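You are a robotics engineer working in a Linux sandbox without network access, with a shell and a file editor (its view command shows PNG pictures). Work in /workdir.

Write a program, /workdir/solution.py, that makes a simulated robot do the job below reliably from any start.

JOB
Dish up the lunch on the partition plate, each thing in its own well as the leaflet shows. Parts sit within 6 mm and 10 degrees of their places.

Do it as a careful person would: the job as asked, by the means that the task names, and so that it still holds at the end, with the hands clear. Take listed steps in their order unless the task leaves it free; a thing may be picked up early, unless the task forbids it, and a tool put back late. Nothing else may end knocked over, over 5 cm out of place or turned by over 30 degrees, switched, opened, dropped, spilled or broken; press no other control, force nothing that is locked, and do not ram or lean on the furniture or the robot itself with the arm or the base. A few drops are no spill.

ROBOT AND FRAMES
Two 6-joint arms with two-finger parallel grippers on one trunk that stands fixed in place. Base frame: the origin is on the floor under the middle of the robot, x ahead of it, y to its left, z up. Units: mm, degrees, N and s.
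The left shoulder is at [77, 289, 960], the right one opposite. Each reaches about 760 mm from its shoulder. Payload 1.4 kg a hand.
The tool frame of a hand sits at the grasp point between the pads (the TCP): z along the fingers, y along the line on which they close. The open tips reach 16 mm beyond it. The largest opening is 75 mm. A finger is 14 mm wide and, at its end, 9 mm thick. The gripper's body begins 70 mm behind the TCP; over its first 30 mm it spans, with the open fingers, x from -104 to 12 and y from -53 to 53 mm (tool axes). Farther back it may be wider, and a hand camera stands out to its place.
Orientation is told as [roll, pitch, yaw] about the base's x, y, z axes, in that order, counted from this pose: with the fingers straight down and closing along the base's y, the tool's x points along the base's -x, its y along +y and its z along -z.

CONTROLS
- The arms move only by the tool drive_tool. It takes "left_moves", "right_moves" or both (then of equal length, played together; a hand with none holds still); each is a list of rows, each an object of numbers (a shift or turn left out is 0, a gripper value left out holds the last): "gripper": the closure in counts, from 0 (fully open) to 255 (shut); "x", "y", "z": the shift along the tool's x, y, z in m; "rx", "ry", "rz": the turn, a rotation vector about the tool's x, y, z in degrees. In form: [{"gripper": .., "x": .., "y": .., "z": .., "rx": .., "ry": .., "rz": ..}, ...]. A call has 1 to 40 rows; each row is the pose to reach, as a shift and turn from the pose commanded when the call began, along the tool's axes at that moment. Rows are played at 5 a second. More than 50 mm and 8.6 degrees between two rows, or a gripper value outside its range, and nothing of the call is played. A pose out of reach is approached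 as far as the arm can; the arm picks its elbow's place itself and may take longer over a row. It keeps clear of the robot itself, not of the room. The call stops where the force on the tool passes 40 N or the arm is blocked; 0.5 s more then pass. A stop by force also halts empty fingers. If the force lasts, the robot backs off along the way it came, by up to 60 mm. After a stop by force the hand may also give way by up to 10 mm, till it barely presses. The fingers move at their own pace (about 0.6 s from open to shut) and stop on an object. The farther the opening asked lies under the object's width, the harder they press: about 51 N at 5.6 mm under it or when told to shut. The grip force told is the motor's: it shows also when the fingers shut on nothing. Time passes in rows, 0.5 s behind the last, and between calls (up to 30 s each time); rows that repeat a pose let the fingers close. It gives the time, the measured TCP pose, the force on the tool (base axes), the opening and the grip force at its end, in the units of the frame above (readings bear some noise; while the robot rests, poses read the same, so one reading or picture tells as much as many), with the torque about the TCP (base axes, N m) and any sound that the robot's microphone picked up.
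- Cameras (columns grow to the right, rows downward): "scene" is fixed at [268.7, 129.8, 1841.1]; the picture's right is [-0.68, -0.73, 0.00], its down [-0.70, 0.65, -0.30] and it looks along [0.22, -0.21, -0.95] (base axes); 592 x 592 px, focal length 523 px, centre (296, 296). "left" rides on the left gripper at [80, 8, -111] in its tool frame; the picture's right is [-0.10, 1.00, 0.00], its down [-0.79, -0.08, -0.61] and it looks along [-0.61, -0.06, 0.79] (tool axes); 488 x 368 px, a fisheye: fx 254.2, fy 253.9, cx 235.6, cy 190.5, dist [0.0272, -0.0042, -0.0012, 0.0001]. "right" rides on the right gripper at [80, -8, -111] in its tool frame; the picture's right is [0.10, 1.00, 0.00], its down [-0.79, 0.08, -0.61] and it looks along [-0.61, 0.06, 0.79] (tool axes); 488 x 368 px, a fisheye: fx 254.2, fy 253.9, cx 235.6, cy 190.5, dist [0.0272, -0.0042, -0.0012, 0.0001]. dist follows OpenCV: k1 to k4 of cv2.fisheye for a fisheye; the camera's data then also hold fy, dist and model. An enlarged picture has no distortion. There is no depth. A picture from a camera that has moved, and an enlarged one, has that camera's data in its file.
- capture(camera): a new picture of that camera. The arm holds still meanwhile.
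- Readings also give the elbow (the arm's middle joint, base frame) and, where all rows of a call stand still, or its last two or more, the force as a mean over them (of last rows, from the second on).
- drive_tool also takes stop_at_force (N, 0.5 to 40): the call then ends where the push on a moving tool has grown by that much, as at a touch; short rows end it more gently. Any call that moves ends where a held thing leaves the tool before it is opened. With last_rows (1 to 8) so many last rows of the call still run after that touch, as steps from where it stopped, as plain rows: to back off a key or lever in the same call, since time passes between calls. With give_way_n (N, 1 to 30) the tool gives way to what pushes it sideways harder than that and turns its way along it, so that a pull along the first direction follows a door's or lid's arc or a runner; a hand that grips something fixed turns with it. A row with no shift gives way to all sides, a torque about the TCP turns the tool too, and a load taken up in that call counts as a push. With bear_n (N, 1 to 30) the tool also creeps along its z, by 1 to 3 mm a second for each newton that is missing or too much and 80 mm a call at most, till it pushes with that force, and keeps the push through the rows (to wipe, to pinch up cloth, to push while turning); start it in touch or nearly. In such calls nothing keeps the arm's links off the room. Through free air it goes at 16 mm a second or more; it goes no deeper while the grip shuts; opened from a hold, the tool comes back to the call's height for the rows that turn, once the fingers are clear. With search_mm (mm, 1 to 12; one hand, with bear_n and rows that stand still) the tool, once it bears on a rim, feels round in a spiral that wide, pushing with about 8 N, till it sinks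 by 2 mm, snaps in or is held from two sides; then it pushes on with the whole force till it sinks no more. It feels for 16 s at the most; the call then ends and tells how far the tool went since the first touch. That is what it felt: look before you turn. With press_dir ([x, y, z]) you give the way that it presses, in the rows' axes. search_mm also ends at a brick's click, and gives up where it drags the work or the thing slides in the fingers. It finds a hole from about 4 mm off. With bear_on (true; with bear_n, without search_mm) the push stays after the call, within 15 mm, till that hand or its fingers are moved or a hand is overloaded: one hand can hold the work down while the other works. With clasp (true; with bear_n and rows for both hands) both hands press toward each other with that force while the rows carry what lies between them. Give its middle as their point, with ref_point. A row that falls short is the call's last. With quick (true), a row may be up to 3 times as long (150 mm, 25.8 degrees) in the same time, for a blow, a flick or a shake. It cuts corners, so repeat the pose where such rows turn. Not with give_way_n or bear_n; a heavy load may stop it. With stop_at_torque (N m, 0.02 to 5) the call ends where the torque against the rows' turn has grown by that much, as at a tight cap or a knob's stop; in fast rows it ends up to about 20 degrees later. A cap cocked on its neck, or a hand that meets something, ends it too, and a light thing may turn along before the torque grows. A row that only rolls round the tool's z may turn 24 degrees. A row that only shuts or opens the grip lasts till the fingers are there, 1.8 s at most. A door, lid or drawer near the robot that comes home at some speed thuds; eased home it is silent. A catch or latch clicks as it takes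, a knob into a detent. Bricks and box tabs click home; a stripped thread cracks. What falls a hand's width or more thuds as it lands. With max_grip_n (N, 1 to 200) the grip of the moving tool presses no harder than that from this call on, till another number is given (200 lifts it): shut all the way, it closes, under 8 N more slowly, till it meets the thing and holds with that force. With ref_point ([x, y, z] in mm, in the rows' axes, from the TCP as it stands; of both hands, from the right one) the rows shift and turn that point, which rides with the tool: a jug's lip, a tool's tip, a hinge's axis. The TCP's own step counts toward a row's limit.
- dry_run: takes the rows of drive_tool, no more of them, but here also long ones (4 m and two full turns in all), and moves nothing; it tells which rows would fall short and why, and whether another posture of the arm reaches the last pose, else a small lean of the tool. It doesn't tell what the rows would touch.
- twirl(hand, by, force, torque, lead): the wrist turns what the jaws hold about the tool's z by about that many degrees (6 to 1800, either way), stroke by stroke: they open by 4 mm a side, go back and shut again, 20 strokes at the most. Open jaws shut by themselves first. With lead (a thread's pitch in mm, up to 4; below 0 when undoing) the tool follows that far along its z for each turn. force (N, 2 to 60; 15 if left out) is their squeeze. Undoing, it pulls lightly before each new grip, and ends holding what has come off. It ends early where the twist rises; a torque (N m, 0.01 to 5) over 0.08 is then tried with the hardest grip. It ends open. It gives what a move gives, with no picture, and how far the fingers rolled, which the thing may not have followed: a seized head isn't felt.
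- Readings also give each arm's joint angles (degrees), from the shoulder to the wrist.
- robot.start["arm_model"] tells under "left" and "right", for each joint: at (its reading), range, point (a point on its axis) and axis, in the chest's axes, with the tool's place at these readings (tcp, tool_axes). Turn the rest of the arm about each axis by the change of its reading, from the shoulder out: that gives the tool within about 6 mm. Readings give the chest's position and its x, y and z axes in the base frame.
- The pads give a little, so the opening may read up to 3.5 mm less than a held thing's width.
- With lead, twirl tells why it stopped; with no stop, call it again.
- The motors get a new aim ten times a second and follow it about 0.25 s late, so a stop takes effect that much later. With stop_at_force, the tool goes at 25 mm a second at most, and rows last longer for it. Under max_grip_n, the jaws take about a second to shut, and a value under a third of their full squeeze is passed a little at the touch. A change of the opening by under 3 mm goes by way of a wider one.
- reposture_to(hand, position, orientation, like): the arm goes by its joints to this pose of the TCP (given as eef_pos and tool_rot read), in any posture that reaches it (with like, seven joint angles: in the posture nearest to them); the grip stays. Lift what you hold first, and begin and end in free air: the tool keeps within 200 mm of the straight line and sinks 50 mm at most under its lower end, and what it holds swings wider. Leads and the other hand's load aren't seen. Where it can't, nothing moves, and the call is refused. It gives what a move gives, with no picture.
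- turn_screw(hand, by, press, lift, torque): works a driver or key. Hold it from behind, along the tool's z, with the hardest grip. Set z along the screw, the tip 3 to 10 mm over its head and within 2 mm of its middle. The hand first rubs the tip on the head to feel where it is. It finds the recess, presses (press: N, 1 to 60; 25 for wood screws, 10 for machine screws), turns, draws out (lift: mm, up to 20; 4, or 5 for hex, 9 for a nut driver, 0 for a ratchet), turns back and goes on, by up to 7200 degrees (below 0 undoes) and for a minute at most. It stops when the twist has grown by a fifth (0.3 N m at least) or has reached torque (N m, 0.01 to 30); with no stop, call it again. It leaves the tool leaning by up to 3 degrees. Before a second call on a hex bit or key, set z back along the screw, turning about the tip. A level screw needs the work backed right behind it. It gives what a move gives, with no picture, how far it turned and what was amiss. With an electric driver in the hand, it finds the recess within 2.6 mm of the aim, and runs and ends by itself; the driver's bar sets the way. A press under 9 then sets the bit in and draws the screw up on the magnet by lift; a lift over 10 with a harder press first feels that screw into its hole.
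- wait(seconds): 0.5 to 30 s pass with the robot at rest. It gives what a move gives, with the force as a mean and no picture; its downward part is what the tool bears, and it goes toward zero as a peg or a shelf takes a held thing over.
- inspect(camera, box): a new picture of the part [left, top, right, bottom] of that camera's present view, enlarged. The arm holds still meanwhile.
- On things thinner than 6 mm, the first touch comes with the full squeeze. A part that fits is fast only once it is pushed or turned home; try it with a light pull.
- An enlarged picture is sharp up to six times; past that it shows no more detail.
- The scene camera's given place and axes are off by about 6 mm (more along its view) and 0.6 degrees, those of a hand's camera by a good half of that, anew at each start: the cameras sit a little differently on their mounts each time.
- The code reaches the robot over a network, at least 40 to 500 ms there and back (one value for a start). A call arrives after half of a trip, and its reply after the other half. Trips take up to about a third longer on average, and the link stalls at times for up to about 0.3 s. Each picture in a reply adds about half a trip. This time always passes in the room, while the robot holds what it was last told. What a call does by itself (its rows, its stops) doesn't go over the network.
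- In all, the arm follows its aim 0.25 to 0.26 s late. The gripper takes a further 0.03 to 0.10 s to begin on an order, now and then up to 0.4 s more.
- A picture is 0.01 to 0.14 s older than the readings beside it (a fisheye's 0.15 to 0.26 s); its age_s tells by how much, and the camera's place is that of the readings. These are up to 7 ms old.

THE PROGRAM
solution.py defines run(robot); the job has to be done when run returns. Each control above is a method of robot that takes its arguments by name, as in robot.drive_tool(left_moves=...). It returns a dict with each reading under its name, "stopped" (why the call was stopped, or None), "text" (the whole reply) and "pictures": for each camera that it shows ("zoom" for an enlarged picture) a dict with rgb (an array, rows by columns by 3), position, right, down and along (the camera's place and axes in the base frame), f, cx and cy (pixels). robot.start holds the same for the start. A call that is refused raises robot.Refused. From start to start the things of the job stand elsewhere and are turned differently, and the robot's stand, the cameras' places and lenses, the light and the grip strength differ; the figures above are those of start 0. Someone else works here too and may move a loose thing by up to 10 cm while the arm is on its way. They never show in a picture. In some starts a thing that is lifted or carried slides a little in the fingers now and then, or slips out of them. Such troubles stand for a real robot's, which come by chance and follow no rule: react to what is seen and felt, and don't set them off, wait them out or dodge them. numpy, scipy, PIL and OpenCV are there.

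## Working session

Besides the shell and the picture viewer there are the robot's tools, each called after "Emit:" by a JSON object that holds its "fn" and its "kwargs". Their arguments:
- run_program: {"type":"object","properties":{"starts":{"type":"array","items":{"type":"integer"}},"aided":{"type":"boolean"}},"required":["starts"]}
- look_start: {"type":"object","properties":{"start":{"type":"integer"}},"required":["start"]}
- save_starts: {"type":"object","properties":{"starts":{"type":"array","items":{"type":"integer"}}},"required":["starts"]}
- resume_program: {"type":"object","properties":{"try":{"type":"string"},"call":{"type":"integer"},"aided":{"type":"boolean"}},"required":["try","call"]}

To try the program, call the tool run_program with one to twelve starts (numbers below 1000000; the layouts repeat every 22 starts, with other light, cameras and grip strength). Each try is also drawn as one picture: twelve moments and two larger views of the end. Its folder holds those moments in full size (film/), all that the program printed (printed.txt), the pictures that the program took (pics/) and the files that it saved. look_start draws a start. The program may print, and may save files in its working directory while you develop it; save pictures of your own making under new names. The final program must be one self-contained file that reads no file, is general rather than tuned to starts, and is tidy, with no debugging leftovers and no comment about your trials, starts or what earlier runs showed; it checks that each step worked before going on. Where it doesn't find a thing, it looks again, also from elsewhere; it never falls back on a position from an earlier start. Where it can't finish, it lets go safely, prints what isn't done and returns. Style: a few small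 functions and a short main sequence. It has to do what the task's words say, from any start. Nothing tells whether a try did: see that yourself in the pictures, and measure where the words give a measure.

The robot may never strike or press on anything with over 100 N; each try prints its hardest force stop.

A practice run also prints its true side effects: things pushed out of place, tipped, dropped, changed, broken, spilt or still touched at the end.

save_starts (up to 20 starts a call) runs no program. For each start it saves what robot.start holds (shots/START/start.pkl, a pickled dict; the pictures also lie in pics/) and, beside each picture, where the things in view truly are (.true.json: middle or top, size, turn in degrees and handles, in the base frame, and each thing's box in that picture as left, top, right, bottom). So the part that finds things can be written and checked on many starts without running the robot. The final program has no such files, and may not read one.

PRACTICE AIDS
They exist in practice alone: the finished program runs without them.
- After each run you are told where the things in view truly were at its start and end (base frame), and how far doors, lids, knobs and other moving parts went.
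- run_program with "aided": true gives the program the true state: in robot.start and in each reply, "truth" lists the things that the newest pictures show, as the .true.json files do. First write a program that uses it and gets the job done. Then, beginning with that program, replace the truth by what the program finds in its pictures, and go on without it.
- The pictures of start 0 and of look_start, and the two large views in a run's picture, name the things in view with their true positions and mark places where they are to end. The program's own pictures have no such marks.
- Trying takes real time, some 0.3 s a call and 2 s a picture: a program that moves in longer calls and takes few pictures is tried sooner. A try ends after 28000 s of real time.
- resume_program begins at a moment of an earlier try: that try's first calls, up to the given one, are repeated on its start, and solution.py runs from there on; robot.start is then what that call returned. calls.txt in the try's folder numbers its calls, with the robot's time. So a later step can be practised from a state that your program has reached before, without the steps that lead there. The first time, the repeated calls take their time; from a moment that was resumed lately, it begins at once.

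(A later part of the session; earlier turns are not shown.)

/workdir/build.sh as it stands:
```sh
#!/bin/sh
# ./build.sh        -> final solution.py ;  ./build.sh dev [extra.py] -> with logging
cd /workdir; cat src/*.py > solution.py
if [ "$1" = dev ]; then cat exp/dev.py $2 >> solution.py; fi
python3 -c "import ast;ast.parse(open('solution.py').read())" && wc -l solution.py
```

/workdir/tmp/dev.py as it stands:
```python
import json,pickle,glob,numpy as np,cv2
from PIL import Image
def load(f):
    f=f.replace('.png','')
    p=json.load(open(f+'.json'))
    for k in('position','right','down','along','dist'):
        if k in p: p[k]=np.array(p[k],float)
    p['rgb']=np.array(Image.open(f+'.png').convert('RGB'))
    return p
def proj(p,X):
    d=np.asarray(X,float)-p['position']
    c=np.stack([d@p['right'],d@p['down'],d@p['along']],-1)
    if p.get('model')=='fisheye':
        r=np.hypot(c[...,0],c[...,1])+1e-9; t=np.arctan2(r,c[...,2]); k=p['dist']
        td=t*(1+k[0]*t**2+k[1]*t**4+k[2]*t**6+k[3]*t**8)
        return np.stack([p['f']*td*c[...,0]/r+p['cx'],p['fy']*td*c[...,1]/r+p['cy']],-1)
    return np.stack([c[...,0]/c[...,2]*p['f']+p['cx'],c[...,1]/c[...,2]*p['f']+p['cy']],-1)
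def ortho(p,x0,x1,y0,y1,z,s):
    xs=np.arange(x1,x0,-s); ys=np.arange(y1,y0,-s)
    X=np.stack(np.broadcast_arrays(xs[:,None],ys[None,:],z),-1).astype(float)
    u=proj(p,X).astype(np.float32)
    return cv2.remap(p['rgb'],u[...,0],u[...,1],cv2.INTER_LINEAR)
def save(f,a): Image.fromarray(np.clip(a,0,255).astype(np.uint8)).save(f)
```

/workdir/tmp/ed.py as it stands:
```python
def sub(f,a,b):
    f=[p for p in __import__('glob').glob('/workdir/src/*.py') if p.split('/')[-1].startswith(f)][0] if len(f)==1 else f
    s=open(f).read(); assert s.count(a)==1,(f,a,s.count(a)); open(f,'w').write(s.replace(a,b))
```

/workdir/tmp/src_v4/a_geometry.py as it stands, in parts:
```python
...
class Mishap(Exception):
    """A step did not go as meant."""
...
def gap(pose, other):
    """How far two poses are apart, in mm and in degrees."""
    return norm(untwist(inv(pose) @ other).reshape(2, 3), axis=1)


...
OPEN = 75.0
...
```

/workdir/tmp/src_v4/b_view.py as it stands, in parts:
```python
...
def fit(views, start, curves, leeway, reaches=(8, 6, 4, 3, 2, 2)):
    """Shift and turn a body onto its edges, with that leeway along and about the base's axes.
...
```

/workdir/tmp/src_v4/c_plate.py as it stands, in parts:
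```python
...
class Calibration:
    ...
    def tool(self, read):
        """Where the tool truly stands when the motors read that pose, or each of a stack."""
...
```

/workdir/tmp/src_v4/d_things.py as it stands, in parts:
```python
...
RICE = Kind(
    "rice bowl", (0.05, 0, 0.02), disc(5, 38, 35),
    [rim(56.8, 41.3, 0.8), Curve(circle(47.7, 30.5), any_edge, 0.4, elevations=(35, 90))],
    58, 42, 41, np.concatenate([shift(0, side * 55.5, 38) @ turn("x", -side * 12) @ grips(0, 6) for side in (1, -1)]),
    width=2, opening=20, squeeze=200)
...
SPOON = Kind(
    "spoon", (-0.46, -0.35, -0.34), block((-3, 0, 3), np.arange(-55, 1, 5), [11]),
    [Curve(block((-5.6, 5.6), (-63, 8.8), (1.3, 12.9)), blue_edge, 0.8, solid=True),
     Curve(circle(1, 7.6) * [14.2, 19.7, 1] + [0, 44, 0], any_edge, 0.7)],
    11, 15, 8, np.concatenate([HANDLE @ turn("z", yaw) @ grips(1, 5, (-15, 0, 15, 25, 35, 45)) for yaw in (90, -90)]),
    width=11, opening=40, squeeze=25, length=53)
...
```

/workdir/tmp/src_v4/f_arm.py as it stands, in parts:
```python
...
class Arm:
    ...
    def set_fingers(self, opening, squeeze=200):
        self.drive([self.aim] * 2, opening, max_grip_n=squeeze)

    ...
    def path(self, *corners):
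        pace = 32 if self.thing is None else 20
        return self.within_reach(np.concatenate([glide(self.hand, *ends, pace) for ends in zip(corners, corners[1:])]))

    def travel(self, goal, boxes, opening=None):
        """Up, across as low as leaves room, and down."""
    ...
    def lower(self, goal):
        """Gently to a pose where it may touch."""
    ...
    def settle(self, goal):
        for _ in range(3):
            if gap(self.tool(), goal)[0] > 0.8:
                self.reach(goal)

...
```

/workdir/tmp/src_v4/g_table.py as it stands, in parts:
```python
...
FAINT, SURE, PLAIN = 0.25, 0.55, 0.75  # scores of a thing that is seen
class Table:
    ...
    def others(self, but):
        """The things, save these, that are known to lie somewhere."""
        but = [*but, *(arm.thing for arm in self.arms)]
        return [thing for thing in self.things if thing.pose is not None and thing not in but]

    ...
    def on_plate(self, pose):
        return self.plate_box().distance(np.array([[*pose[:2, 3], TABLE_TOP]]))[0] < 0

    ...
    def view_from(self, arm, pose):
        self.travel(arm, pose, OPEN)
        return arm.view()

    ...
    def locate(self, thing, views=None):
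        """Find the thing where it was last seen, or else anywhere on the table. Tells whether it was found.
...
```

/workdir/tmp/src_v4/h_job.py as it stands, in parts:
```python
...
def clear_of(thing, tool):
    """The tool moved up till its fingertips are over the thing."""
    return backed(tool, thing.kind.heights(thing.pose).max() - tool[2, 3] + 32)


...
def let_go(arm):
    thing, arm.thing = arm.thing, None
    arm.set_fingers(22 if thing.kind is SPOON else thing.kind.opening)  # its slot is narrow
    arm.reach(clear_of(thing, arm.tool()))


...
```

```bash
cd /workdir; cat src/d_things.py
```

```text
# ---------------------------------------------------------------- the things

def likeness(tones, colour, shade=0.42):
    spread = np.array([shade, 0.05, 0.05]) + np.abs(colour) * [0, 0.12, 0.3]
    return np.exp((tones - np.float32(colour)) ** 2 @ np.float32(-0.5 / spread ** 2))


@dataclass(eq=False)
class Kind:
    """A sort of thing. Its frame has z up and its origin in the middle of its underside."""
    name: str
    colour: tuple  # of its patch, against steel
    patch: np.ndarray  # points on its upper face
    curves: list
    radius: float
    height: float
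    face: float  # the height of its round outline
    grips: np.ndarray  # poses of the tool in its frame
    width: float  # between the fingers
    opening: float  # to reach round it
    squeeze: float
    length: float = 0.0  # along y, beyond the radius

    def body(self):
        ring = lathe((0.8 * self.radius, 0), (self.radius, self.face), (0.7 * self.radius, self.height))[::2]
        return np.vstack([ring + [0, y, 0] for y in {-self.length, 0, self.length}])

    def middle(self, pose):
        return pose[:3, 3] + pose[:3, 2] * self.height / 2

    def heights(self, pose):
        return carry(pose, self.body())[:, 2]


def grip(height, tilt, depth):
    """The tool, leaning by `tilt`, on a body's axis at `height`, with the fingertips `depth` below that."""
    sin, cos = abs(np.sin(np.radians(tilt))), abs(np.cos(np.radians(tilt)))
    x = max(0.0, 6 - depth / (sin + cos))
    z = max(0.0, 16 - (depth - (6 - x) * sin) / cos)
    return shift(z=height) @ turn("y", -tilt) @ DOWN @ shift(-x * np.sign(tilt), 0, -z)


def grips(height, depth, tilts=(-25, -12, 0, 10, 20, 25, 30, 35, 40, 45, 50)):
    return np.array([grip(height, tilt, depth) for tilt in tilts])


def side_grips(height, tilts, across=0.0, along=-6.0):
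    return shift(z=height) @ turn("y", -np.array(tilts)) @ DOWN @ shift(across, 0, along)


def disc(inner, outer, z):
    return lathe(*((radius, z) for radius in np.linspace(inner, outer, 4)))


def pillow(radius, bulge, height):
    """A round, flat body with a rounded edge."""
    return lathe(*((radius - bulge + bulge * np.cos(angle), height / 2 * (1 + np.sin(angle)))
                   for angle in np.linspace(-np.pi / 2, np.pi / 2, 9)))


def rim(radius, z, clarity=0.9):
    return Curve(circle(radius, z, count=64), bright_line, clarity, elevations=(9, 90))


def cup(name, colour, radius, face, depth):
    return Kind(name, colour, disc(3, 17, face - 6), [rim(radius, face)], 29, face + 0.7, face,
                grips(face - 1, depth), width=57, opening=73, squeeze=25)


def sweet(name, colour, bulge, height):
    return Kind(name, colour, disc(9, 20, height - 4), [Curve(pillow(26.6, bulge, height), any_edge, 0.8, solid=True)],
                27, height, height / 2, grips(height / 2, height / 2 - 2.5), width=53, opening=69, squeeze=14)


DAL = cup("dal cup", (-0.7, 0.29, 1.2), 27.55, 37.6, 16)
RASAM = cup("rasam cup", (-0.8, 0.57, 0.31), 27.55, 37.6, 16)
GREENS = cup("greens cup", (-0.83, -0.26, 0.43), 27.55, 37.6, 16)
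CURD = cup("curd cup", (0.08, -0.01, 0), 27.55, 37.6, 16)
GLOSSY, LAMP = (DAL, RASAM, GREENS), (0.8, 1, 1.3)  # these mirror the lamp's light
SPICE = cup("spice powder cup", (-0.33, 0.21, 0.31), 28.1, 25, 11.5)
CASHEW = cup("cashew cup", (-0.03, 0.12, 0.3), 28.1, 25, 11.5)
VADAI = sweet("vadai", (-0.15, 0.25, 0.5), 11.5, 19)
CAKE = sweet("jaggery cake", (-0.57, 0.3, 0.16), 3.5, 16)
DOME = lathe(*((15.6 * np.cos(angle), 16 + 15.6 * np.sin(angle)) for angle in np.linspace(-0.26, np.pi / 2, 9)))
BALL = Kind(
    "sesame ball", (-0.62, 0.05, 0.03), disc(2, 10, 20), [Curve(DOME, dark_edge, 0.8, solid=True)],  # over its case
    17, 32, 16, grips(16, 8), width=32, opening=49, squeeze=12)
RICE = Kind(
    "rice bowl", (0.05, 0, 0.02), disc(5, 38, 35),
    [rim(56.8, 41.3, 0.8), Curve(circle(47.7, 30.5), any_edge, 0.4, elevations=(35, 90))],
    58, 42, 41, np.concatenate([shift(0, side * 55.5, 38) @ turn("x", -side * 12) @ grips(0, 6) for side in (1, -1)]),
    width=2, opening=20, squeeze=200)
TUMBLER = Kind(
    "tumbler", (-0.28, 0.04, 0.02), disc(3, 17, 70),
    [rim(28, 75.2), Curve(lathe((21.3, 0), (22.8, 2), (27.6, 74.8)), faint_edge, 0.8, solid=True, elevations=(-90, 35)),
     Curve(circle(21.3), faint_edge, 0.8, elevations=(-90, 0))],
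    29, 75.5, 75,
    np.concatenate([grips(72, 15, (-35, -20, 0, 10, 20, 30, 40, 50)), side_grips(60, (-65, -50, 55, 60, 65, 70)),
                    side_grips(38, (-130, -110, -90, -70, -50, 70, 90, 110, 120, 130)), side_grips(16, (120, 130, 135)),
                    side_grips(11, range(132, 145, 3), -2.5, -10.5)]),
    width=52, opening=71, squeeze=25)
HANDLE = shift(0, -18, 8)  # where the spoon is held
SPOON = Kind(
    "spoon", (-0.46, -0.35, -0.34), block((-3, 0, 3), np.arange(-55, 1, 5), [11]),
    [Curve(block((-5.6, 5.6), (-63, 8.8), (1.3, 12.9)), blue_edge, 0.8, solid=True),
     Curve(circle(1, 7.6) * [14.2, 19.7, 1] + [0, 44, 0], any_edge, 0.7)],
    11, 15, 8, np.concatenate([HANDLE @ turn("z", yaw) @ grips(1, 5, (-15, 0, 15, 25, 35, 45)) for yaw in (90, -90)]),
    width=11, opening=40, squeeze=25, length=53)

LYING = shift(z=25.7) @ turn("y", 86) @ shift(z=-36)  # the tumbler on its side, its mouth toward +x


@dataclass(eq=False)
class Thing:
    kind: Kind
    well: np.ndarray  # its place in the plate's frame
    under: object = None  # the thing that it is to be stacked on
    pose: np.ndarray = None
    seat: np.ndarray = None  # where it was last set down, in the plate's frame
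    score: float = 0.0  # how clearly it was last seen
    doubted: np.ndarray = None  # where the last look before a grip did not show it
    placed: bool = False

    def middle(self):
        return self.kind.middle(self.pose)


def lunch():
    """The leaflet's steps, in their order."""
    steps = [(DAL, "dal"), (RASAM, "rasam"), (GREENS, "greens"), (CURD, "curd"), (TUMBLER, "tumbler"), (RICE, "rice"),
             (SPICE, "spice"), (CASHEW, "cashew"), (VADAI, "vadai"), (CAKE, "cake")]
    things = [Thing(kind, shift(*WELLS[well][:2], -WELL_DEPTH)) for kind, well in steps]
    things += [Thing(under.kind, under.well @ shift(z=under.kind.height), under) for under in things[-2:]]
    things += [Thing(SPOON, shift(*SLOT, -WELL_DEPTH))]
    return things + [Thing(BALL, shift(*WELLS[well][:2], -WELL_DEPTH)) for well in ("left ball", "right ball")]


# ---------------------------------------------------------------- finding things

def is_lying(kind, pose):
    return kind is TUMBLER and slant(pose) > 45


def best_views(views, kind, pose, count=3):
    """The sharpest of the views that have the thing in sight."""
    outline = carry(pose, circle(min(kind.radius, 30), kind.face, count=12))
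    worth = [sharpness(view.camera[:3, 3] - outline[0]) * max(len(view.tones(outline)) - 7, 0) for view in views]
    return [views[k] for k in np.argsort(worth)[::-1][:count] if worth[k] > max(0.3, 0.25 * max(worth))]


def colour_match(views, kind, pose):
    patch = kind.middle(pose) + disc(8, 20, 0) if is_lying(kind, pose) else carry(pose, kind.patch)
    tones = np.vstack([view.tones(patch) for view in views])
    if not len(tones):
        return 0.0
    glares = np.array([0, 0.05, 0.12, 0.25, 0.5] if kind in GLOSSY else [0])
    colours = np.log(np.exp(kind.colour @ inv(TONES)) + np.outer(glares, LAMP)) @ TONES
    match = max(likeness(tones.mean(0), colour, 0.8) * (1 - glare / 2) for colour, glare in zip(colours, glares))
    return match ** (0.12 if kind is TUMBLER else 0.8)  # bare steel mirrors what is round it


def evenness(views, pose):
    """Near 1 if the pictures do not change along the tumbler's side, as on bare steel they do not."""
    changes = [0.0]
    for view in views:
        facing = bearing((inv(pose) @ view.camera)[:3, 3]) + np.linspace(-58, 58, 20)
        side = carry(pose @ turn("z", facing), np.linspace((23, 0, 8), (27, 0, 68), 20))
        light, free = view.sample(view.pixels(side))
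        changes += list(abs(np.diff(np.log(light).mean(-1)))[free[:, 1:] & free[:, :-1]])
    return np.exp(-(max(np.mean(changes) - 0.01, 0) / 0.018) ** 2)


def fit_resting(views, kind, guess):
    """Fit a thing near a guessed pose, in each way that it may rest there."""
    if kind is SPOON:
        starts = [guess, guess @ shift(y=-27) @ turn("z", 180) @ shift(y=27)]
        fits = [fit_widely(views, start, kind.curves, [6, 6, 2, 1, 1, 8], 0.9, 3) for start in starts]
    elif is_lying(kind, guess):
        ground = shift(*kind.middle(guess)) @ turn("z", bearing(guess[:3, 2])) @ shift(z=-25.7)
        fits = []
        for tries, yaw in product((3, 12), (0, 180)):
            if len(fits) < 2 or max(found.score for found in fits) > 0.25:
                fits.append(fit_widely(views, ground @ turn("z", yaw) @ LYING, kind.curves, [8, 8, 4, 2, 2, 7], 1.0, tries))
                fits[-1].score *= evenness(views, fits[-1].pose)
    else:
        face, down = shift(*carry(guess, UP[None] * kind.face)[0]), shift(z=-kind.face)
        fits = [fit(views, face @ down, kind.curves, [12, 12, 6, 0.01, 0.01, 0.01])]
        leaning = [(min(18, 500 / kind.radius), range(0, 360, 90), 1.03), (20, range(45, 360, 90), 0.7)]
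        for tilt, yaws, enough in [(70, range(0, 360, 30), 1.1)] if kind is BALL else leaning:
            for yaw in yaws if 0.15 < max(found.score for found in fits) < enough else ():
                fits.append(fit(views, face @ turn("z", yaw) @ turn("y", tilt) @ down, kind.curves, [12, 12, 6, 10, 10, 4]))
                fits[-1].score -= 0.08
    return max(fits, key=lambda found: found.score)


class Scan:
    """Maps over a patch of the table that tell where each kind of thing may be."""

    def __init__(self, views, grid):
        self.views, self.grid = views, grid

    def blend(self, z, rate):
        """The mean over the views, the sharpest counting most, of what `rate` makes of each at that height."""
        total, weight = np.zeros((2, *self.grid.xy.shape[:2]))
        for view in self.views:
            cells = self.grid.window(view.camera[:2, 3] + [60, 0], 330)
            if min(total[cells].shape) > 10:
                tone, sharp = self.grid.seen(view, z, cells)
                score, sure = rate(tone, sharp > 0)
                total[cells] += score * (sure * sharp) ** 2
                weight[cells] += (sure * sharp) ** 2
        return total / (weight + 0.005)

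    def shade(self, z, colour):
        return self.blend(z, lambda tone, free: (likeness(tone, colour), free))

    def round_places(self, kind, zones):
        """Where a ring of the thing's size has its colour inside."""
        def rate(tone, free):
            ring, share = ring_score(self.grid, tone, free, kind.radius - 1)
            patch = abs(self.grid.kernel(kind.radius)) <= 0.6 * kind.radius
            colour = correlate(tone * free[..., None], patch) / np.maximum(correlate(free, patch), 1)[..., None]
            return cv2.dilate(ring * likeness(colour, kind.colour), np.ones((3, 3))), share > 0.7

        floors = TABLE_TOP, MAT_TOP, PLATE_TOP
        scores = [cv2.GaussianBlur(self.blend(floor + kind.face, rate), (0, 0), 1) for floor in floors]
        return [shift(*xy, floors[np.argmax(scores, 0)[self.grid.index(xy)]])
                for zone in zones.values() for xy in self.grid.peaks(np.max(scores, 0) * zone - 0.03, 20, 5)]

    def bars(self, yaw, half_length, *lanes):
        """Kernels that take the mean over parallel bars, from pairs of offset and half width."""
        at = self.grid.kernel(half_length + 15) * np.exp(-1j * np.radians(yaw))
        masks = [(abs(at.real) < half_length) & (abs(at.imag - offset) < half_width) for offset, half_width in lanes]
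        return [mask / mask.sum() for mask in masks]

    def handle_score(self, blue, yaw):
        """How much a blue bar runs that way between two stretches of another colour."""
        inside, left, right = (correlate(blue, bar) for bar in self.bars(yaw, 33, (0, 6), (20, 6), (-20, 6)))
        return inside - np.maximum(left, right) - 0.1

    def barrel_score(self, yaw):
        """How much two edges run that way, with steel between them that changes only across."""
        inside, *sides = self.bars(yaw, 32, (0, 22), (26, 5), (-26, 5))

        def rate(tone, free):
            slope = (np.gradient(tone, axis=0) + 1j * np.gradient(tone, axis=1)) * np.exp(-1j * np.radians(yaw))
            free = cv2.erode(free.astype(np.uint8), np.ones((3, 3)))
            along, across = (free * part / (part + 0.04) for part in norm([slope.real, slope.imag], axis=-1))
            edges = np.minimum(*(correlate(cv2.dilate(across - along, np.ones((2, 2))), side) for side in sides))
            steel = correlate(likeness(tone, TUMBLER.colour, 2) ** 0.5, inside)
            return (0.1 + edges + correlate(0.5 * across - 1.5 * along, inside)) * steel, correlate(free, inside) > 0.8

        return self.blend(PLATE_TOP + 18, rate)

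    def long_places(self, score, zones, count):
        """Where, and which way, that score is best."""
        yaws = np.arange(0, 180, 12)
        scores = [score(yaw) for yaw in yaws]
        return [shift(*xy, floor) @ turn("z", yaws[np.argmax(scores, 0)[self.grid.index(xy)]])
                for floor, zone in zones.items() for xy in self.grid.peaks(np.max(scores, 0) * zone, 25, count)]

    def guesses(self, kind, zones):
        """The likeliest poses of a thing in each of the zones, which are masks over the grid by their heights."""
        if kind is SPOON:
            score = partial(self.handle_score, self.shade(MAT_TOP + 8, kind.colour))
            return [place @ turn("z", 90) @ shift(y=27) for place in self.long_places(score, zones, 3)]
        lying = self.long_places(self.barrel_score, zones, 6) if kind is TUMBLER else []
        return self.round_places(kind, zones) + [place @ LYING for place in lying]


def overlap(kind, pose, other):
    apart = abs(kind.middle(pose) - other.middle())
    return norm(apart[:2]) < 0.75 * (kind.radius + other.kind.radius) and apart[2] < 0.35 * (kind.height + other.kind.height)
```

```bash
cd /workdir; cat tmp/ed.py; cat > tmp/e1.py <<'EOF'
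import sys; sys.path.insert(0,'tmp')
from ed import sub
sub('g','''    def view_from(self, arm, pose):
        self.travel(arm, pose, OPEN)''','''    def view_from(self, arm, pose, opening=OPEN):
        self.travel(arm, pose, opening)''')
sub('h','''table.view_from(arm, clear_of(thing, tool)).without''','''table.view_from(arm, clear_of(thing, tool), kind.opening).without''')
sub('h','''    arm.set_fingers(kind.opening)
    arm.settle(''','''    arm.settle(''')
sub('f','''            if self.thing is not thing or gap(self.tool(), goal)[0] > 5:
                raise
''','''            if self.thing is not thing:
                raise
        if gap(self.tool(), goal)[0] > 5.5:
            raise Mishap("something is in the way")
''')
sub('h','''    if kind is RICE and fit([view], before''','''    if kind is SPOON and held < FAINT:
        raise Mishap("it hangs askew")
    if kind is RICE and fit([view], before''')
sub('h','''            if not table.locate(thing) or early and table.on_plate(thing.pose):
                break
''','''            if not table.locate(thing) or early and thing.seat is not None:
                break
''')
sub('g','''        for thing in self.things:
            if thing.placed:
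                thing.pose = pose @ inv''','''        for thing in self.others([]):
            if self.on_plate(thing.pose):
                thing.pose = pose @ inv''')
EOF
python3 tmp/e1.py; cat exp/dev.py; cat exp/drop.py
```

```text
def sub(f,a,b):
    f=[p for p in __import__('glob').glob('/workdir/src/*.py') if p.split('/')[-1].startswith(f)][0] if len(f)==1 else f
    s=open(f).read(); assert s.count(a)==1,(f,a,s.count(a)); open(f,'w').write(s.replace(a,b))


# ================================================================ development only
import pickle, time, traceback
np.set_printoptions(suppress=True, precision=1, linewidth=200)
class Log:
    n = 0; tail = []
    def append(s, e):
        with open('log_%02d.pkl' % (s.n // 60), 'ab') as f: pickle.dump(e, f)
        s.n += 'pic' in e; s.tail = s.tail[-59:] + [dict(truth=e.get('truth'))]
LOG, NAMES = Log(), {'dal c':'dal cup','rasam':'rasam cup','green':'greens cup','curd ':'curd cup','small':'tumbler','rice ':'rice bowl','spice':'spice powder cup','cashe':'cashew cup','vadai':'vadai','jagge':'jaggery cake','sesam':'sesame ball','blue-':'spoon'}
class S: table=None; stage=''; truth=None; calls=0; clock=0
class Proxy:
    def __init__(s, robot): s.robot, s.start, s.Refused = robot, robot.start, robot.Refused; S.truth = robot.start.get('truth')
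    def snap(s):
        T = S.table
        return dict(stage=S.stage, call=S.calls, plate=None if T is None else T.plate, things=[] if T is None else [(t.kind.name, t.pose, t.placed) for t in T.things],
                    holds={} if T is None else {a.hand: (a.thing.kind.name, a.hold) for a in T.arms if a.thing})
    def drive_tool(s, **kw):
        if S.calls > 1250: raise RuntimeError('dev cap')
        r = s.robot.drive_tool(**kw); S.calls += 1; S.clock = r['clock']
        odd = [l for l in r['text'].split('\n') if l and not l.startswith(('stopped in', 'left_', 'right_', 'chest', 'clock', 'truth', 'left joints', 'right joints', 'stops so far'))]
        if odd: print('      !!', S.calls, S.stage, str(odd)[:400])
        LOG.append(dict(s.snap(), kw=kw, r={k: v for k, v in r.items() if k not in ('pictures',)}))
        return r
    def capture(s, camera):
        r = s.robot.capture(camera=camera); S.calls += 1; S.truth = r.get('truth', S.truth)
        LOG.append(dict(s.snap(), hand=camera, pic=r['pictures'][camera], opening={a.hand: a.opening for a in S.table.arms}[camera], truth=r.get('truth')))
        return r
def true_of(thing):
    if not S.truth or thing.pose is None: return ''
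    P = [t for t in S.truth if t['name'] == 'partition plate']; C = [t for t in S.truth if NAMES.get(t['name'][:5]) == thing.kind.name]
    if not P or not C: return ''
    W = S.table.plate @ inv(shift(*P[0]['centre'][:2], 764) @ turn('z', P[0]['yaw'] + 90))
    d = [thing.middle() - carry(W, np.array([t['centre']]))[0] for t in C]; i = np.argmin(norm(d, axis=1))
    return f"err {d[i]} t{C[i]['tilt']}"
def show(thing): return 'None' if thing.pose is None else f"{thing.score:.2f} {thing.middle()} t{slant(thing.pose):.0f} {true_of(thing)}"
def traced(owner, name, after):
    f = owner[name] if isinstance(owner, dict) else getattr(owner, name)
    def g(*a, **k):
        old, S.stage = S.stage, S.stage + '/' + name
        try:
            r = f(*a, **k); after(r, *a); return r
        finally: S.stage = old
    owner.__setitem__(name, g) if isinstance(owner, dict) else setattr(owner, name, g)
def say(*a): print(f'[{S.calls} {S.clock:.0f}s]', *a)
def angles(T): return Rotation.from_matrix((T @ DOWN)[:3, :3]).as_euler('xyz', degrees=True)
G = globals()
traced(Table, '__init__', lambda r, t, robot: setattr(S, 'table', t))
traced(Table, 'survey', lambda r, t: [say('plate', untwist(t.plate), [(a.hand, len(a.sightings), a.calibration.offsets) for a in t.arms])] + [print('   ', x.kind.name, show(x)) for x in t.things])
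traced(Table, 'locate', lambda r, t, x, *a: say('located', x.kind.name, show(x), *(('off', x.kind.middle(inv(t.plate @ x.well) @ x.pose) - UP * x.kind.height / 2, 'OK' if t.in_place(x) else 'NOT') if r and t.on_plate(x.pose) else ())))
traced(Table, 'update', lambda r, t, v, x: x.score > SURE or say('  not seen', x.kind.name, show(x)))
traced(Table, 'inspect', lambda r, t: say('inspected', [x.kind.name for x in t.things if not x.placed]))
traced(G, 'recover', lambda *a: None)
traced(G, 'aim', lambda r, t, a, x, tool: say('  aim', r[:3, 3] - tool[:3, 3]))
traced(Table, 'sweep', lambda r, *a: say('sweep'))
traced(Table, 'refit_plate', lambda r, *a: r or say('plate refit failed'))
traced(G, 'plan', lambda r, t, x, early: r and say('  plan', r[0].hand, r[1][:3, 3], angles(r[1]), 'well' if r[2] is x.well else f'rest {r[2][:3, 3]} {bearing(r[2][:3, 2]):.0f}'))
traced(G, 'pick', lambda r, *a: None)
traced(G, 'put', lambda r, *a: None)
traced(G, 'let_go', lambda r, a: None)
traced(G, 'check_hold', lambda r, a, v: say('  hold' if r > SURE else '  HOLD?', '%.2f' % r, a.opening, carry(inv(a.hold), UP[None] * a.thing.kind.height / 2)[0], show(a.thing)))
_run = run
def run(robot):
    t0 = time.time()
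    try: _run(Proxy(robot))
    except Exception: print(traceback.format_exc())
    T = S.table
    pickle.dump(dict(start={k: v for k, v in robot.start.items()}, cal={a.hand: dict(a.calibration.__dict__) for a in T.arms}, white={a.hand: a.white for a in T.arms},
                     furniture=[b.__dict__ for b in T.furniture], mat=T.mat and T.mat.__dict__), open('log.pkl', 'wb'))
    say('end, real %.0fs cpu %.0fs rss %d' % (time.time() - t0, time.process_time(), __import__('resource').getrusage(0).ru_maxrss // 1024))
    if S.truth and S.calls > 100:
        last = {}
        for e in LOG.tail:
            if e.get('truth'): last.update({n: [t for t in e['truth'] if t['name'] == n] for n in {t['name'] for t in e['truth']}})
        P = last['partition plate'][0]; P = shift(*P['centre'][:2], 764) @ turn('z', P['yaw'] + 90)
        for x in T.things:
            C = [t for n in last for t in last[n] if NAMES.get(n[:5]) == x.kind.name]
            if C:
                d = [carry(inv(P @ x.well), np.array([t['centre']]))[0] - UP * x.kind.height / 2 for t in C]; i = np.argmin(norm(d, axis=1))
                print('FINAL', x.kind.name, d[i], 'tilt', C[i]['tilt'], 'yaw %.0f' % wrap(C[i]['yaw'] + 90 - bearing(P[:3, 0])) if x.kind is SPOON else '', 'BAD' if norm(d[i]) > 5 or C[i]['tilt'] > 8 else '')
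    print('\n' * 3000)

# fault injection: open the fingers in mid-carry now and then
_play, RNG, DROPS = Arm.play, np.random.default_rng(int(time.time() * 1000) % 100000), {}
def play(self, rows, aim, options):
    x = self.thing
    if x and S.stage.endswith('/put') and len(rows) > 14 and not options:
        p, most = (0.7, 4) if x.kind is TUMBLER else (0.3, 1)
        if DROPS.get(x, 0) < most and RNG.random() < p:
            DROPS[x] = DROPS.get(x, 0) + 1; k = int(RNG.integers(3, len(rows) - 4)); rows = rows[:k + 3]; rows[k]['gripper'] = 0
            _play(self, rows, self.aim @ twist(np.array([rows[-1][key] for key in ('x', 'y', 'z', 'rx', 'ry', 'rz')]) * np.repeat([1000, 1], 3)), options)
            say('INJECTED DROP', x.kind.name, x.middle()); self.lose_thing(); raise Mishap('injected')
    _play(self, rows, aim, options)
Arm.play = play
```

```bash
cd /workdir; cat src/a_geometry.py src/b_view.py src/c_plate.py
```

```text
"""Dish up the lunch on the partition plate, in the order and the wells that the leaflet shows.

The hand cameras find the plate and the things, and the plate serves to calibrate both arms.
Each thing is then looked at, moved by the best-suited hand and grip, and looked at again.
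Lengths are in mm and angles in degrees; a pose is a 4 x 4 matrix in the base frame.
"""
from contextlib import suppress
from copy import copy
from dataclasses import dataclass, replace
from functools import partial
from itertools import product

import cv2
import numpy as np
from numpy.linalg import inv, norm
from scipy import ndimage
from scipy.optimize import least_squares
from scipy.spatial.transform import Rotation


class Mishap(Exception):
    """A step did not go as meant."""


# ---------------------------------------------------------------- geometry

def shift(x=0.0, y=0.0, z=0.0):
    pose = np.eye(4)
    pose[:3, 3] = x, y, z
    return pose


def twist(step):
    """The pose(s) given by a shift and a rotation vector."""
    step = np.asarray(step, float)
    pose = np.tile(np.eye(4), step.shape[:-1] + (1, 1))
    turns = Rotation.from_rotvec(step[..., 3:].reshape(-1, 3), degrees=True)
    pose[..., :3, :3] = turns.as_matrix().reshape(step.shape[:-1] + (3, 3))
    pose[..., :3, 3] = step[..., :3]
    return pose


def untwist(pose):
    return np.r_[pose[:3, 3], Rotation.from_matrix(pose[:3, :3]).as_rotvec(degrees=True)]


def gap(pose, other):
    """How far two poses are apart, in mm and in degrees."""
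    return norm(untwist(inv(pose) @ other).reshape(2, 3), axis=1)


def turn(axis, degrees):
    """The turn(s) about the axis 'x', 'y' or 'z'."""
    return twist(np.multiply.outer(degrees, np.eye(6)[3 + "xyz".index(axis)]))


def carry(pose, points):
    """Points given in the frame of the pose(s), told in the frame outside."""
    return points @ np.swapaxes(pose[..., :3, :3], -1, -2) + pose[..., None, :3, 3]


def bearing(vector):
    return np.degrees(np.arctan2(vector[..., 1], vector[..., 0]))


def slant(pose):
    return np.degrees(np.arccos(np.clip(pose[..., 2, 2], -1, 1)))


def wrap(degrees):
    return (degrees + 180) % 360 - 180


def circle(radius, z=0.0, x=0.0, y=0.0, count=32):
    angles = np.linspace(0, 2 * np.pi, count, endpoint=False)
    return np.c_[x + radius * np.cos(angles), y + radius * np.sin(angles), np.full(count, z)]


def lathe(*profile):
    """Points on a round body, from pairs of radius and height."""
    return np.vstack([circle(radius, z) for radius, z in profile])


def block(*ranges):
    return np.array(list(product(*ranges)), float)


# ---------------------------------------------------------------- the arms' build

SHOULDERS = {"left": np.array([60.0, 300, 960]), "right": np.array([60.0, -300, 960])}
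SHOULDER_OUT, UPPER_ARM, FOREARM, WRIST_LINK = 20.0, 264.0, 252.3, 73.9
WRIST = np.array([-44, 0, -166.4])  # in the tool frame
ELBOW_CRANK = 13.76
DOWN = np.diag([-1.0, 1, -1, 1])
UP = np.array([0.0, 0, 1])
OPEN = 75.0


def tool_pose(position, roll=0, pitch=0, yaw=0):
    return shift(*position) @ turn("z", yaw) @ turn("y", pitch) @ turn("x", roll) @ DOWN


class Posture:
    """The arm's joints for one pose of the tool or a stack of them."""

    def __init__(self, hand, tool):
        self.fingers, back = tool[..., :3, 2], -tool[..., :3, 0]
        self.wrist = tool[..., :3, :3] @ WRIST + tool[..., :3, 3]
        arm = self.wrist - SHOULDERS[hand]
        self.out = arm * [1, 1, 0] / norm(arm[..., :2], axis=-1, keepdims=True)
        self.side = np.cross(UP, self.out)
        lean = np.arctan2(np.sum(self.fingers * self.out, -1), -self.fingers[..., 2])
        self.hinge = self.out * np.cos(lean)[..., None] + UP * np.sin(lean)[..., None]
        self.shoulder = SHOULDERS[hand] + SHOULDER_OUT * self.out
        self.forearm_end = self.wrist + WRIST_LINK * np.cross(self.hinge, self.side)
        span = self.forearm_end - self.shoulder
        self.stretch = norm(span, axis=-1)
        bend = np.arccos(np.clip((self.stretch ** 2 - UPPER_ARM ** 2 - FOREARM ** 2) / (2 * UPPER_ARM * FOREARM), -1, 1))
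        rise = (np.arctan2(np.sum(span * self.out, -1), span[..., 2])
                - np.arctan2(FOREARM * np.sin(bend), UPPER_ARM + FOREARM * np.cos(bend)))
        self.elbow = self.shoulder + UPPER_ARM * (self.out * np.sin(rise)[..., None] + UP * np.cos(rise)[..., None])
        self.bend = np.degrees(bend)
        self.pitch = 180 - np.degrees(rise + bend + lean) - ELBOW_CRANK
        self.sway = np.degrees(np.arcsin(np.sum(self.fingers * self.side, -1)))
        self.roll = np.degrees(np.arctan2(-np.sum(np.cross(self.hinge, back) * self.fingers, -1),
                                          np.sum(self.hinge * back, -1)))

    def strain(self):
        """0 at ease, 1 at the edge of what the arm does safely."""
        stretched = np.clip((self.stretch - 440) / 40, 0, 1)
        return np.max([(self.stretch - 470) / 36, (abs(self.pitch) - 74 + 12 * stretched) / 10,
                       (abs(self.sway) - 60) / 20, (abs(self.roll) - 100) / 14, (self.bend - 140) / 15,
                       0 * stretched], axis=0)

    def axes(self):
        """For each joint, a point on its axis and the direction of that."""
        return [(self.shoulder - SHOULDER_OUT * self.out, UP + 0 * self.out), (self.shoulder, self.side),
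                (self.elbow, self.side), (self.forearm_end, self.side), (self.wrist, self.hinge), (self.wrist, self.fingers)]

    def loads(self):
        """The torque of the arm's own weight on each joint, in N m."""
        masses = [(0, self.shoulder), (1.5, (self.shoulder + self.elbow) / 2), (1.0, (self.elbow + self.forearm_end) / 2),
                  (0.5, self.forearm_end), (0.4, self.wrist), (0.7, self.wrist + 76 * self.fingers)]
        return [-9.81e-3 * np.sum(sum(kg * (at - point) for kg, at in masses[joint:]) @ np.cross(np.eye(3), UP) * axis, -1)
                for joint, (point, axis) in enumerate(self.axes())]


def finger(opening, side):
    """The corners of one finger in the tool frame."""
    sections = [(16, -5.5, 2.7), (0, -18.5, 6), (-32, -44, 21), (-47, -69, 24), (-70, -96, 25)]
    return np.array([(x, side * (opening / 2 + y), z) for z, rear, thick in sections
                     for x, y in ((6, 0), (6, thick), (rear, 0), (rear, 2.7))], float)


# ---------------------------------------------------------------- pictures

TONES = np.array([[1 / 3, 1, 0], [1 / 3, -1, 1], [1 / 3, 0, -1]], np.float32)  # brightness, red-green, green-blue


def told_camera(picture):
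    axes = np.transpose([picture[key] for key in ("right", "down", "along")])
    return twist([*picture["position"], *Rotation.from_matrix(axes).as_rotvec(degrees=True)])


class View:
    """A picture of a hand camera, with the poses that the camera and the tool truly had."""

    def __init__(self, picture, arm):
        self.lens, self.arm, self.read, self.white = picture, arm, arm.read, arm.white
        self.place()
        self.light = cv2.GaussianBlur(picture["rgb"].astype(np.float32) + 15, (0, 0), 0.7)
        self.free = np.zeros(self.light.shape[:2], np.uint8)
        cv2.circle(self.free, (int(picture["cx"]), int(picture["cy"])), 268, 1, -1)
        for part in finger(arm.opening, 1), finger(arm.opening, -1), block((-20, 9), (-50, 50), (-72, -100)):
            self.hide(carry(self.tool, part), 5)
        self.free[[0, -1]] = self.free[:, [0, -1]] = 0

    def place(self):
        """Set the true poses by the arm's present calibration."""
        self.tool = self.arm.calibration.tool(self.read)
        self.camera = self.tool @ self.arm.calibration.mount

    def hide(self, points, margin):
        hull = cv2.convexHull(self.pixels(points).astype(np.int32))
        cv2.fillConvexPoly(self.free, hull, 0)
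        cv2.polylines(self.free, [hull], True, 0, 2 * margin + 1)

    def without(self, things):
        """The view with those of the things blanked out that lie near."""
        view = copy(self)
        view.free = self.free.copy()
        for thing in things:
            if thing and thing.pose is not None and norm(thing.middle() - self.camera[:3, 3]) < 450:
                view.hide(carry(thing.pose, thing.kind.body()), 1)
        return view

    def pixels(self, points):
        seen = (points - self.camera[:3, 3]) @ self.camera[:3, :3]
        off_axis = np.hypot(seen[..., 0], seen[..., 1]) + 1e-9
        angle = np.arctan2(off_axis, seen[..., 2])
        scale = angle * np.polyval([*self.lens["dist"][::-1], 1], np.minimum(angle, 1.3) ** 2) / off_axis
        return (seen[..., :2] * scale[..., None] * (self.lens["f"], self.lens["fy"])
                + (self.lens["cx"] - 0.5, self.lens["cy"] - 0.5))

    def tones(self, points):
        """The colours, against the plate's steel, of those of the points that are in sight."""
        light, free = self.sample(self.pixels(points)[None])
        return np.log(light[free]) @ TONES - self.white

    def sample(self, pixels):
        """The colours at a sheet of pixels, and whether the hand leaves them in sight."""
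        pixels = pixels.astype(np.float32)
        return (cv2.remap(self.light, pixels, None, cv2.INTER_LINEAR, borderMode=cv2.BORDER_REPLICATE),
                cv2.remap(self.free, pixels, None, cv2.INTER_NEAREST) > 0)


def sharpness(ray):
    """How finely a camera at the end of that ray shows a level patch: 1 from 200 mm straight above."""
    return np.maximum(ray[..., 2], 0) * 200 ** 2 / norm(ray, axis=-1) ** 3


class Grid:
    """A level patch of the room, cut into square cells."""

    def __init__(self, low, high, cell=3.0):
        self.low, self.cell = np.array(low, float), cell
        self.xy = np.stack(np.meshgrid(*(np.arange(a, b, cell) for a, b in zip(low, high)), indexing="ij"), -1)

    def window(self, middle, reach):
        return tuple(slice(a, b + 1) for a, b in zip(self.index(middle - reach), self.index(middle + reach)))

    def seen(self, view, z, cells=...):
        """The picture as from straight above, for things at that height, and how sharp it is there."""
        points = np.insert(self.xy[cells], 2, z, axis=-1)
        light, free = view.sample(view.pixels(points))
        ray = view.camera[:3, 3] - points
        return cv2.transform(np.log(light), TONES.T) - view.white, free * sharpness(ray)

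    def kernel(self, radius):
        """Offsets from a middle cell, as complex numbers."""
        steps = np.arange(-int(radius / self.cell), int(radius / self.cell) + 1) * self.cell
        return steps[:, None] + 1j * steps

    def index(self, points):
        cells = np.round((points[..., :2] - self.low) / self.cell).astype(int)
        return tuple(np.clip(cells[..., axis], 0, self.xy.shape[axis] - 1) for axis in (0, 1))

    def peaks(self, score, spacing, count):
        """The places of the best local maxima."""
        top = (score == ndimage.maximum_filter(score, int(2 * spacing / self.cell) + 1)) & (score > 0)
        return self.xy[top][np.argsort(-score[top])[:count]]


def correlate(image, kernel):
    return cv2.filter2D(image.astype(np.float32), -1, kernel.astype(np.float32), borderType=cv2.BORDER_CONSTANT)


def ring_score(grid, tone, free, radius):
    """How well edges run round each cell at that radius (up to 1), and the share of the ring in sight."""
    slope = np.gradient(tone, axis=0) + 1j * np.gradient(tone, axis=1)
    free = cv2.erode(free.astype(np.uint8), np.ones((3, 3)))
    edges = free * (slope ** 2).sum(-1) / ((abs(slope) ** 2).sum(-1) + 0.025 ** 2)
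    offsets = grid.kernel(radius + 6)
    ring = np.exp(-0.5 * ((abs(offsets) - radius) / 2) ** 2)
    ring /= ring.sum()
    facing = ring * np.exp(2j * np.angle(offsets))
    share = correlate(free, ring)
    return (correlate(edges.real, facing.real) + correlate(edges.imag, facing.imag)) / np.maximum(share, 0.6), share


# ---------------------------------------------------------------- fitting shapes to edges

def hollow_edge(tones):
    """The plate's wells are darker than its top."""
    return np.gradient(tones[..., 0] - tones[..., 1] / 3, axis=1) * 30


def any_edge(tones):
    return norm(np.gradient(tones, axis=1) * [0.5, 1, 1], axis=-1) * 22


def dark_edge(tones):
    """Darker inside, or of another colour."""
    slope = np.gradient(tones, axis=1)
    return 16 * slope[..., 0] + 22 * norm(slope[..., 1:], axis=-1) - 0.4


def faint_edge(tones):
    """Steel against steel."""
    return 2.5 * any_edge(tones)


def blue_edge(tones):
    return np.gradient(tones[..., 1] + tones[..., 2], axis=1) * 12


def bright_line(tones):
    """A steel rim."""
    light = np.pad(tones[..., 0] - tones[..., 1] / 2 - tones[..., 2] / 2, ((0, 0), (4, 4)), "edge")
    return (light[:, 4:-4] - (light[:, :-8] + light[:, 8:]) / 2) * 10


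@dataclass
class Curve:
    """A flat loop on a body or, if solid, the silhouette of a convex cloud of points."""
    points: np.ndarray
    response: callable
    clarity: float = 1.0  # the share of it that a good picture shows as an edge
    solid: bool = False
    elevations: tuple = (-90, 90)  # from which it shows, in the body's frame

    def shows(self, view, pose):
        eye = (inv(pose) @ view.camera)[:3, 3] - self.points.mean(0)
        return self.elevations[0] <= np.degrees(np.arcsin(eye[2] / norm(eye))) <= self.elevations[1]

    def trace(self, view, pose):
        """Points along the curve as this view shows it, and the way that it runs there."""
        points = self.points
        if self.solid:
            pixels = view.pixels(carry(pose, points)).astype(np.float32)
            corners = points[cv2.convexHull(pixels, clockwise=True, returnPoints=False)[:, 0]]
            corners = np.vstack([corners, corners[:1]])
            run = np.r_[0, np.cumsum(norm(np.diff(view.pixels(carry(pose, corners)), axis=0), axis=1))]
            marks = np.linspace(0, run[-1], 48, endpoint=False)
            points = np.stack([np.interp(marks, run, column) for column in corners.T], 1)
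        return points, np.roll(points, -1, 0) - np.roll(points, 1, 0)


def match_edges(view, pose, curves, reach, drift=0.0):
    """For points on the curves: the nearest clear edge across them, within `reach` pixels."""
    steps = np.arange(-reach - 2, reach + 2.1, 0.5)
    found = [np.zeros((0, 8))]
    for curve in (curve for curve in curves if curve.shows(view, pose)):
        points, ways = curve.trace(view, pose)
        pixels = view.pixels(carry(pose, points))
        along = view.pixels(carry(pose, points + ways / 100)) - pixels
        across = np.c_[-along[:, 1], along[:, 0]] / (norm(along, axis=1, keepdims=True) + 1e-9)
        light, free = view.sample(drift + pixels[:, None] + steps[:, None] * across[:, None])
        response = curve.response(light / light.mean(1, keepdims=True) @ TONES)
        clear = np.clip(response, 0, None)
        best = (clear / (clear + 1) * np.exp(-0.5 * (steps / reach) ** 2))[:, 2:-2].argmax(1) + 2
        rows = np.arange(len(points))
        for _ in range(2):
            uphill = np.argmax([response[rows, best + k] for k in (-1, 0, 1)], axis=0) - 1
            best = np.clip(best + uphill, 1, len(steps) - 2)
        before, peak, after = (response[rows, best + k] for k in (-1, 0, 1))
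        offset = steps[best] + 0.25 * np.clip((after - before) / np.maximum(2 * peak - before - after, 1e-6), -2, 2)
        matches = np.c_[points, across, offset, np.clip(peak, 0, 1), np.full(len(rows), curve.clarity)]
        found.append(matches[free[:, len(steps) // 2]])
    found = np.vstack(found)
    return found[:, :3], found[:, 3:5], *found[:, 5:].T


@dataclass
class Fit:
    pose: np.ndarray
    score: float  # near 1 if the edges are as clear as they should be
    count: int  # of the points in sight


def fit(views, start, curves, leeway, reaches=(8, 6, 4, 3, 2, 2)):
    """Shift and turn a body onto its edges, with that leeway along and about the base's axes.

    Several views may each drift by a few pixels to agree.
    """
    pose, nudges, drifts = start, twist(np.eye(6) * 0.01), np.zeros(2 * len(views))
    stiffness = np.diag(4.0 / np.square(np.r_[leeway, drifts + (2.5 if len(views) > 1 else 0.01)]))
    axes = np.kron(np.eye(2), start[:3, :3])
    stiffness[:6, :6] = axes.T @ stiffness[:6, :6] @ axes
    for reach in reaches:
        matches = []
        for view, drift, own in zip(views, drifts.reshape(-1, 2), np.eye(len(views))):
            points, across, *match = match_edges(view, pose, curves, reach, drift)
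            moved = view.pixels(carry(pose @ nudges, points)) - view.pixels(carry(pose, points))
            matches.append((np.c_[(moved * across).sum(-1).T * 100, np.kron(own, across)], *match))
        slopes, offsets, weights, expected = map(np.concatenate, zip(*matches))
        pull, step = stiffness @ np.r_[untwist(inv(pose) @ start), -drifts], np.zeros(len(stiffness))
        for width in reach, reach / 3, reach / 5:
            trust = slopes.T * weights / (1 + ((offsets - slopes @ step) / width) ** 2)
            step = np.linalg.solve(trust @ slopes + stiffness, trust @ offsets + pull)
        pose, drifts = pose @ twist(step[:6]), drifts + step[6:]
    met = weights @ np.exp(-0.5 * ((offsets - slopes @ step) / 0.8) ** 2)
    return Fit(pose, met / max(expected.sum(), 16) * np.exp(-np.mean(drifts ** 2) / 50), len(offsets))


def fit_widely(views, guess, curves, leeway, enough, tries, reaches=(8, 6, 4, 3, 2, 2)):
    """The best of the fits from the guess and from starts round it, tried till one scores enough."""
    fits = []
    for step in np.random.default_rng(0).normal(size=(tries, 6)) * leeway * np.arange(tries).clip(0, 1)[:, None]:
        start = guess @ twist(step @ np.kron(np.eye(2), guess[:3, :3]))
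        fits.append(fit(views, start, curves, 2 * np.array(leeway), reaches))
        if fits[-1].score > enough:
            break
    return max(fits, key=lambda found: found.score)


# ---------------------------------------------------------------- the plate

TABLE_TOP, MAT_TOP, PLATE_TOP, WELL_DEPTH = 740.0, 750.0, 764.0, 10.0
PLATE_HALF = np.array([135.0, 180])
WELLS = {  # x (away from the spoon's slot), y and radius, in the plate's frame
    "dal": (99.3, 144, 27.7), "rasam": (99.3, 72, 27.7), "greens": (99.3, 0, 27.7), "curd": (99.3, -72, 27.7),
    "tumbler": (99.3, -144, 27.7), "rice": (-12.5, 0, 52.6), "spice": (25.4, -135, 29.2), "cashew": (-50.5, -135, 29.2),
    "vadai": (25.4, 135, 31.7), "cake": (-50.5, 135, 31.7), "left ball": (-112, 135, 17.7), "right ball": (-112, -135, 17.7)}
SLOT = (-112, 0)


def plate_curves():
    wells = [Curve(circle(radius, 0, x, y, int(radius)), hollow_edge) for x, y, radius in WELLS.values()]
    bend = circle(19.3, count=16)
    corners = np.vstack([np.roll(bend, -4 * k, 0)[:5] + [*(PLATE_HALF - 18) * signs, 0]
                         for k, signs in enumerate([(1, 1), (-1, 1), (-1, -1), (1, -1)])])
    border = np.vstack([np.linspace(a, b, int(norm(b - a) / 9) + 1, endpoint=False)
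                        for a, b in zip(corners, np.roll(corners, -1, 0))])
    return wells + [Curve(border[::-1], hollow_edge)]


PLATE_CURVES = plate_curves()


def level(pose):
    """The plate's pose with its height and levelness put right."""
    return shift(*pose[:2, 3], PLATE_TOP) @ turn("z", bearing(pose[:3, 0]))


def fit_plate(view, guess, tries=6):
    """The plate as one view shows it, or None."""
    found = fit_widely([view], guess, PLATE_CURVES, [9, 9, 9, 3, 3, 3], 0.75, tries, (14, 10, 7, 5, 3, 2, 2))
    return found if found.score > 0.55 and found.count > 150 else None


def steel_colour(views, plate):
    points = carry(plate, block(np.arange(-120, 121, 10), np.arange(-160, 161, 10), [0]))
    return np.median(np.vstack([view.tones(points) + view.white for view in views]), axis=0)


def search_plate(view):
    """Look for the pattern of the wells anywhere in a view. Gives the plate, or None."""
    grid = Grid((150, -400), (800, 400))
    tone, sharp = grid.seen(view, PLATE_TOP)
    rings = {radius: ndimage.maximum_filter(ring_score(grid, tone, sharp > 0, radius)[0], 7)
             for radius in {well[2] for well in WELLS.values()}}
    guesses = []
    for yaw in range(0, 360, 5):
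        score = sum(rings[radius][grid.index(grid.xy[::2, ::2] + carry(turn("z", yaw), np.array([[x, y, 0]]))[0, :2])]
                    for x, y, radius in WELLS.values())
        x, y = grid.xy[::2, ::2].reshape(-1, 2)[score.argmax()]
        guesses.append((score.max(), x, y, yaw))
    fits = [fit_plate(view, shift(x, y, PLATE_TOP) @ turn("z", yaw), 4) for _, x, y, yaw in sorted(guesses)[-4:]]
    return max(filter(None, fits), key=lambda found: found.score, default=None)


# ---------------------------------------------------------------- calibration

FINGERTIPS = [Curve(np.array([(x, side * (OPEN / 2 + 0.3 + y), z) for x, y, z in (
    (5.7, 0, 16), (5.7, 2.7, 16), (-5.5, 0, 16), (-5.5, 2.7, 16), (5.7, 0, -6), (5.7, 6.7, -6), (-23.4, 0, -6))]),
    hollow_edge, solid=True) for side in (1, -1)]


class Calibration:
    """How a hand and its camera truly stand, against what the motors read.

    The joints are off and sag, but in the middle of the arm's range the TCP is nearly where it is read.
    """
    USUAL = np.r_[np.zeros(6), 0.05, 0.09, 0.48, 0.65, np.zeros(9)]
    SPREAD = np.r_[[0.8] * 3, [4] * 3, 0.03, 0.06, 0.12, 0.08, [3.5] * 3, [0.4] * 3, [1.5] * 3]

    def __init__(self, hand, told_mount, changes=0.0):
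        self.hand, self.told_mount = hand, told_mount
        self.offsets, self.sag, mount, base = np.split(self.USUAL + self.SPREAD * changes, [6, 10, 16])
        self.mount, self.base = told_mount @ twist(mount), np.zeros(3)
        middle = tool_pose(SHOULDERS[hand] + [375, 0, 0])
        self.base = base + (middle - self.tool(middle))[:3, 3]

    def tool(self, read):
        """Where the tool truly stands when the motors read that pose, or each of a stack."""
        posture, error = Posture(self.hand, read), shift(*self.base)
        for (point, axis), offset, sag, load in zip(posture.axes(), self.offsets, [0, *self.sag, 0], posture.loads()):
            joint = twist(np.concatenate([point, axis * (offset + sag * load)[..., None]], -1))
            joint[..., :3, 3] -= (joint[..., :3, :3] @ point[..., None])[..., 0]
            error = error @ joint
        return error @ read

    def reading(self, true):
        """What the motors read when the tool truly stands so."""
        read = true
        for _ in range(3):
            read = true @ inv(self.tool(read)) @ read
        return read


@dataclass
class Sighting:
    """What one picture measures in its camera's frame: the plate's pose and the place of the TCP."""
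    read: np.ndarray
    plate: np.ndarray
    tcp: np.ndarray


def sight(view, plate):
    masked, view.free = view.free, np.ones_like(view.free)
    tool = fit([view], view.tool, FINGERTIPS, [5, 5, 5, 0.01, 0.01, 0.01], (10, 7, 5, 3, 2, 2))
    view.free = masked
    tcp = (inv(view.camera) @ tool.pose)[:3, 3] if tool.score > 0.5 else np.full(3, np.nan)
    return Sighting(view.read, inv(view.camera) @ plate, tcp)


def calibrate(arms, plate):
    """Put right the calibration of these arms, and give the plate's pose, so that all sightings agree."""
    def misfit(values):
        moved, errors = plate @ twist([*values[:2], 0, 0, 0, values[2]]), [values[3:]]
        for arm, changes in zip(arms, np.split(values[3:], len(arms))):
            arm.calibration = trial = Calibration(arm.hand, arm.calibration.told_mount, changes)
            for seen, tool in zip(arm.sightings, trial.tool(np.array([seen.read for seen in arm.sightings]))):
                error = untwist(inv(tool) @ moved @ inv(trial.mount @ seen.plate)) / np.repeat([0.8, 0.22], 3)
                errors += [error / (1 + error @ error / 25) ** 0.4, np.nan_to_num(inv(trial.mount)[:3, 3] - seen.tcp)]
        return np.concatenate(errors)

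    values = least_squares(misfit, np.zeros(3 + len(arms) * len(Calibration.USUAL)), ftol=1e-3, max_nfev=15).x
    misfit(values)
    return plate @ twist([*values[:2], 0, 0, 0, values[2]])
```

```bash
cd /workdir; python3 - <<'EOF'
import sys; sys.path.insert(0,'tmp')
from ed import sub
sub('h','''            thing.seat = place
            arm.lower(goal)
            let_go(arm)
''','''            arm.lower(goal)
            thing.seat = place
            let_go(arm)
''')
EOF
./build.sh dev; cat show.sh brief.sh; export OMP_NUM_THREADS=1; timeout 500 python3 tmp/t76.py 60 2>&1 | tail -15 | cut -c1-200
```

```text
1634 solution.py
#!/bin/sh
grep -v '^$' /workdir/runs/$1/printed.txt -h | cut -c1-${2:-220}
#!/bin/sh
# brief.sh RUNDIR : only the unusual lines
grep -v '^$' /workdir/runs/$1/printed.txt -h | grep -v '  hold \|  aim \|^    \w.* [01]\.[89]. \[\|^    \w.* 1\... \[\|plan .* well$\| OK$\|FINAL.* $' | grep -v 'located.* \(0\.[7-9]\|1\.\).*t[0-9]*$' | cut -c1-${2:-170}
served
```

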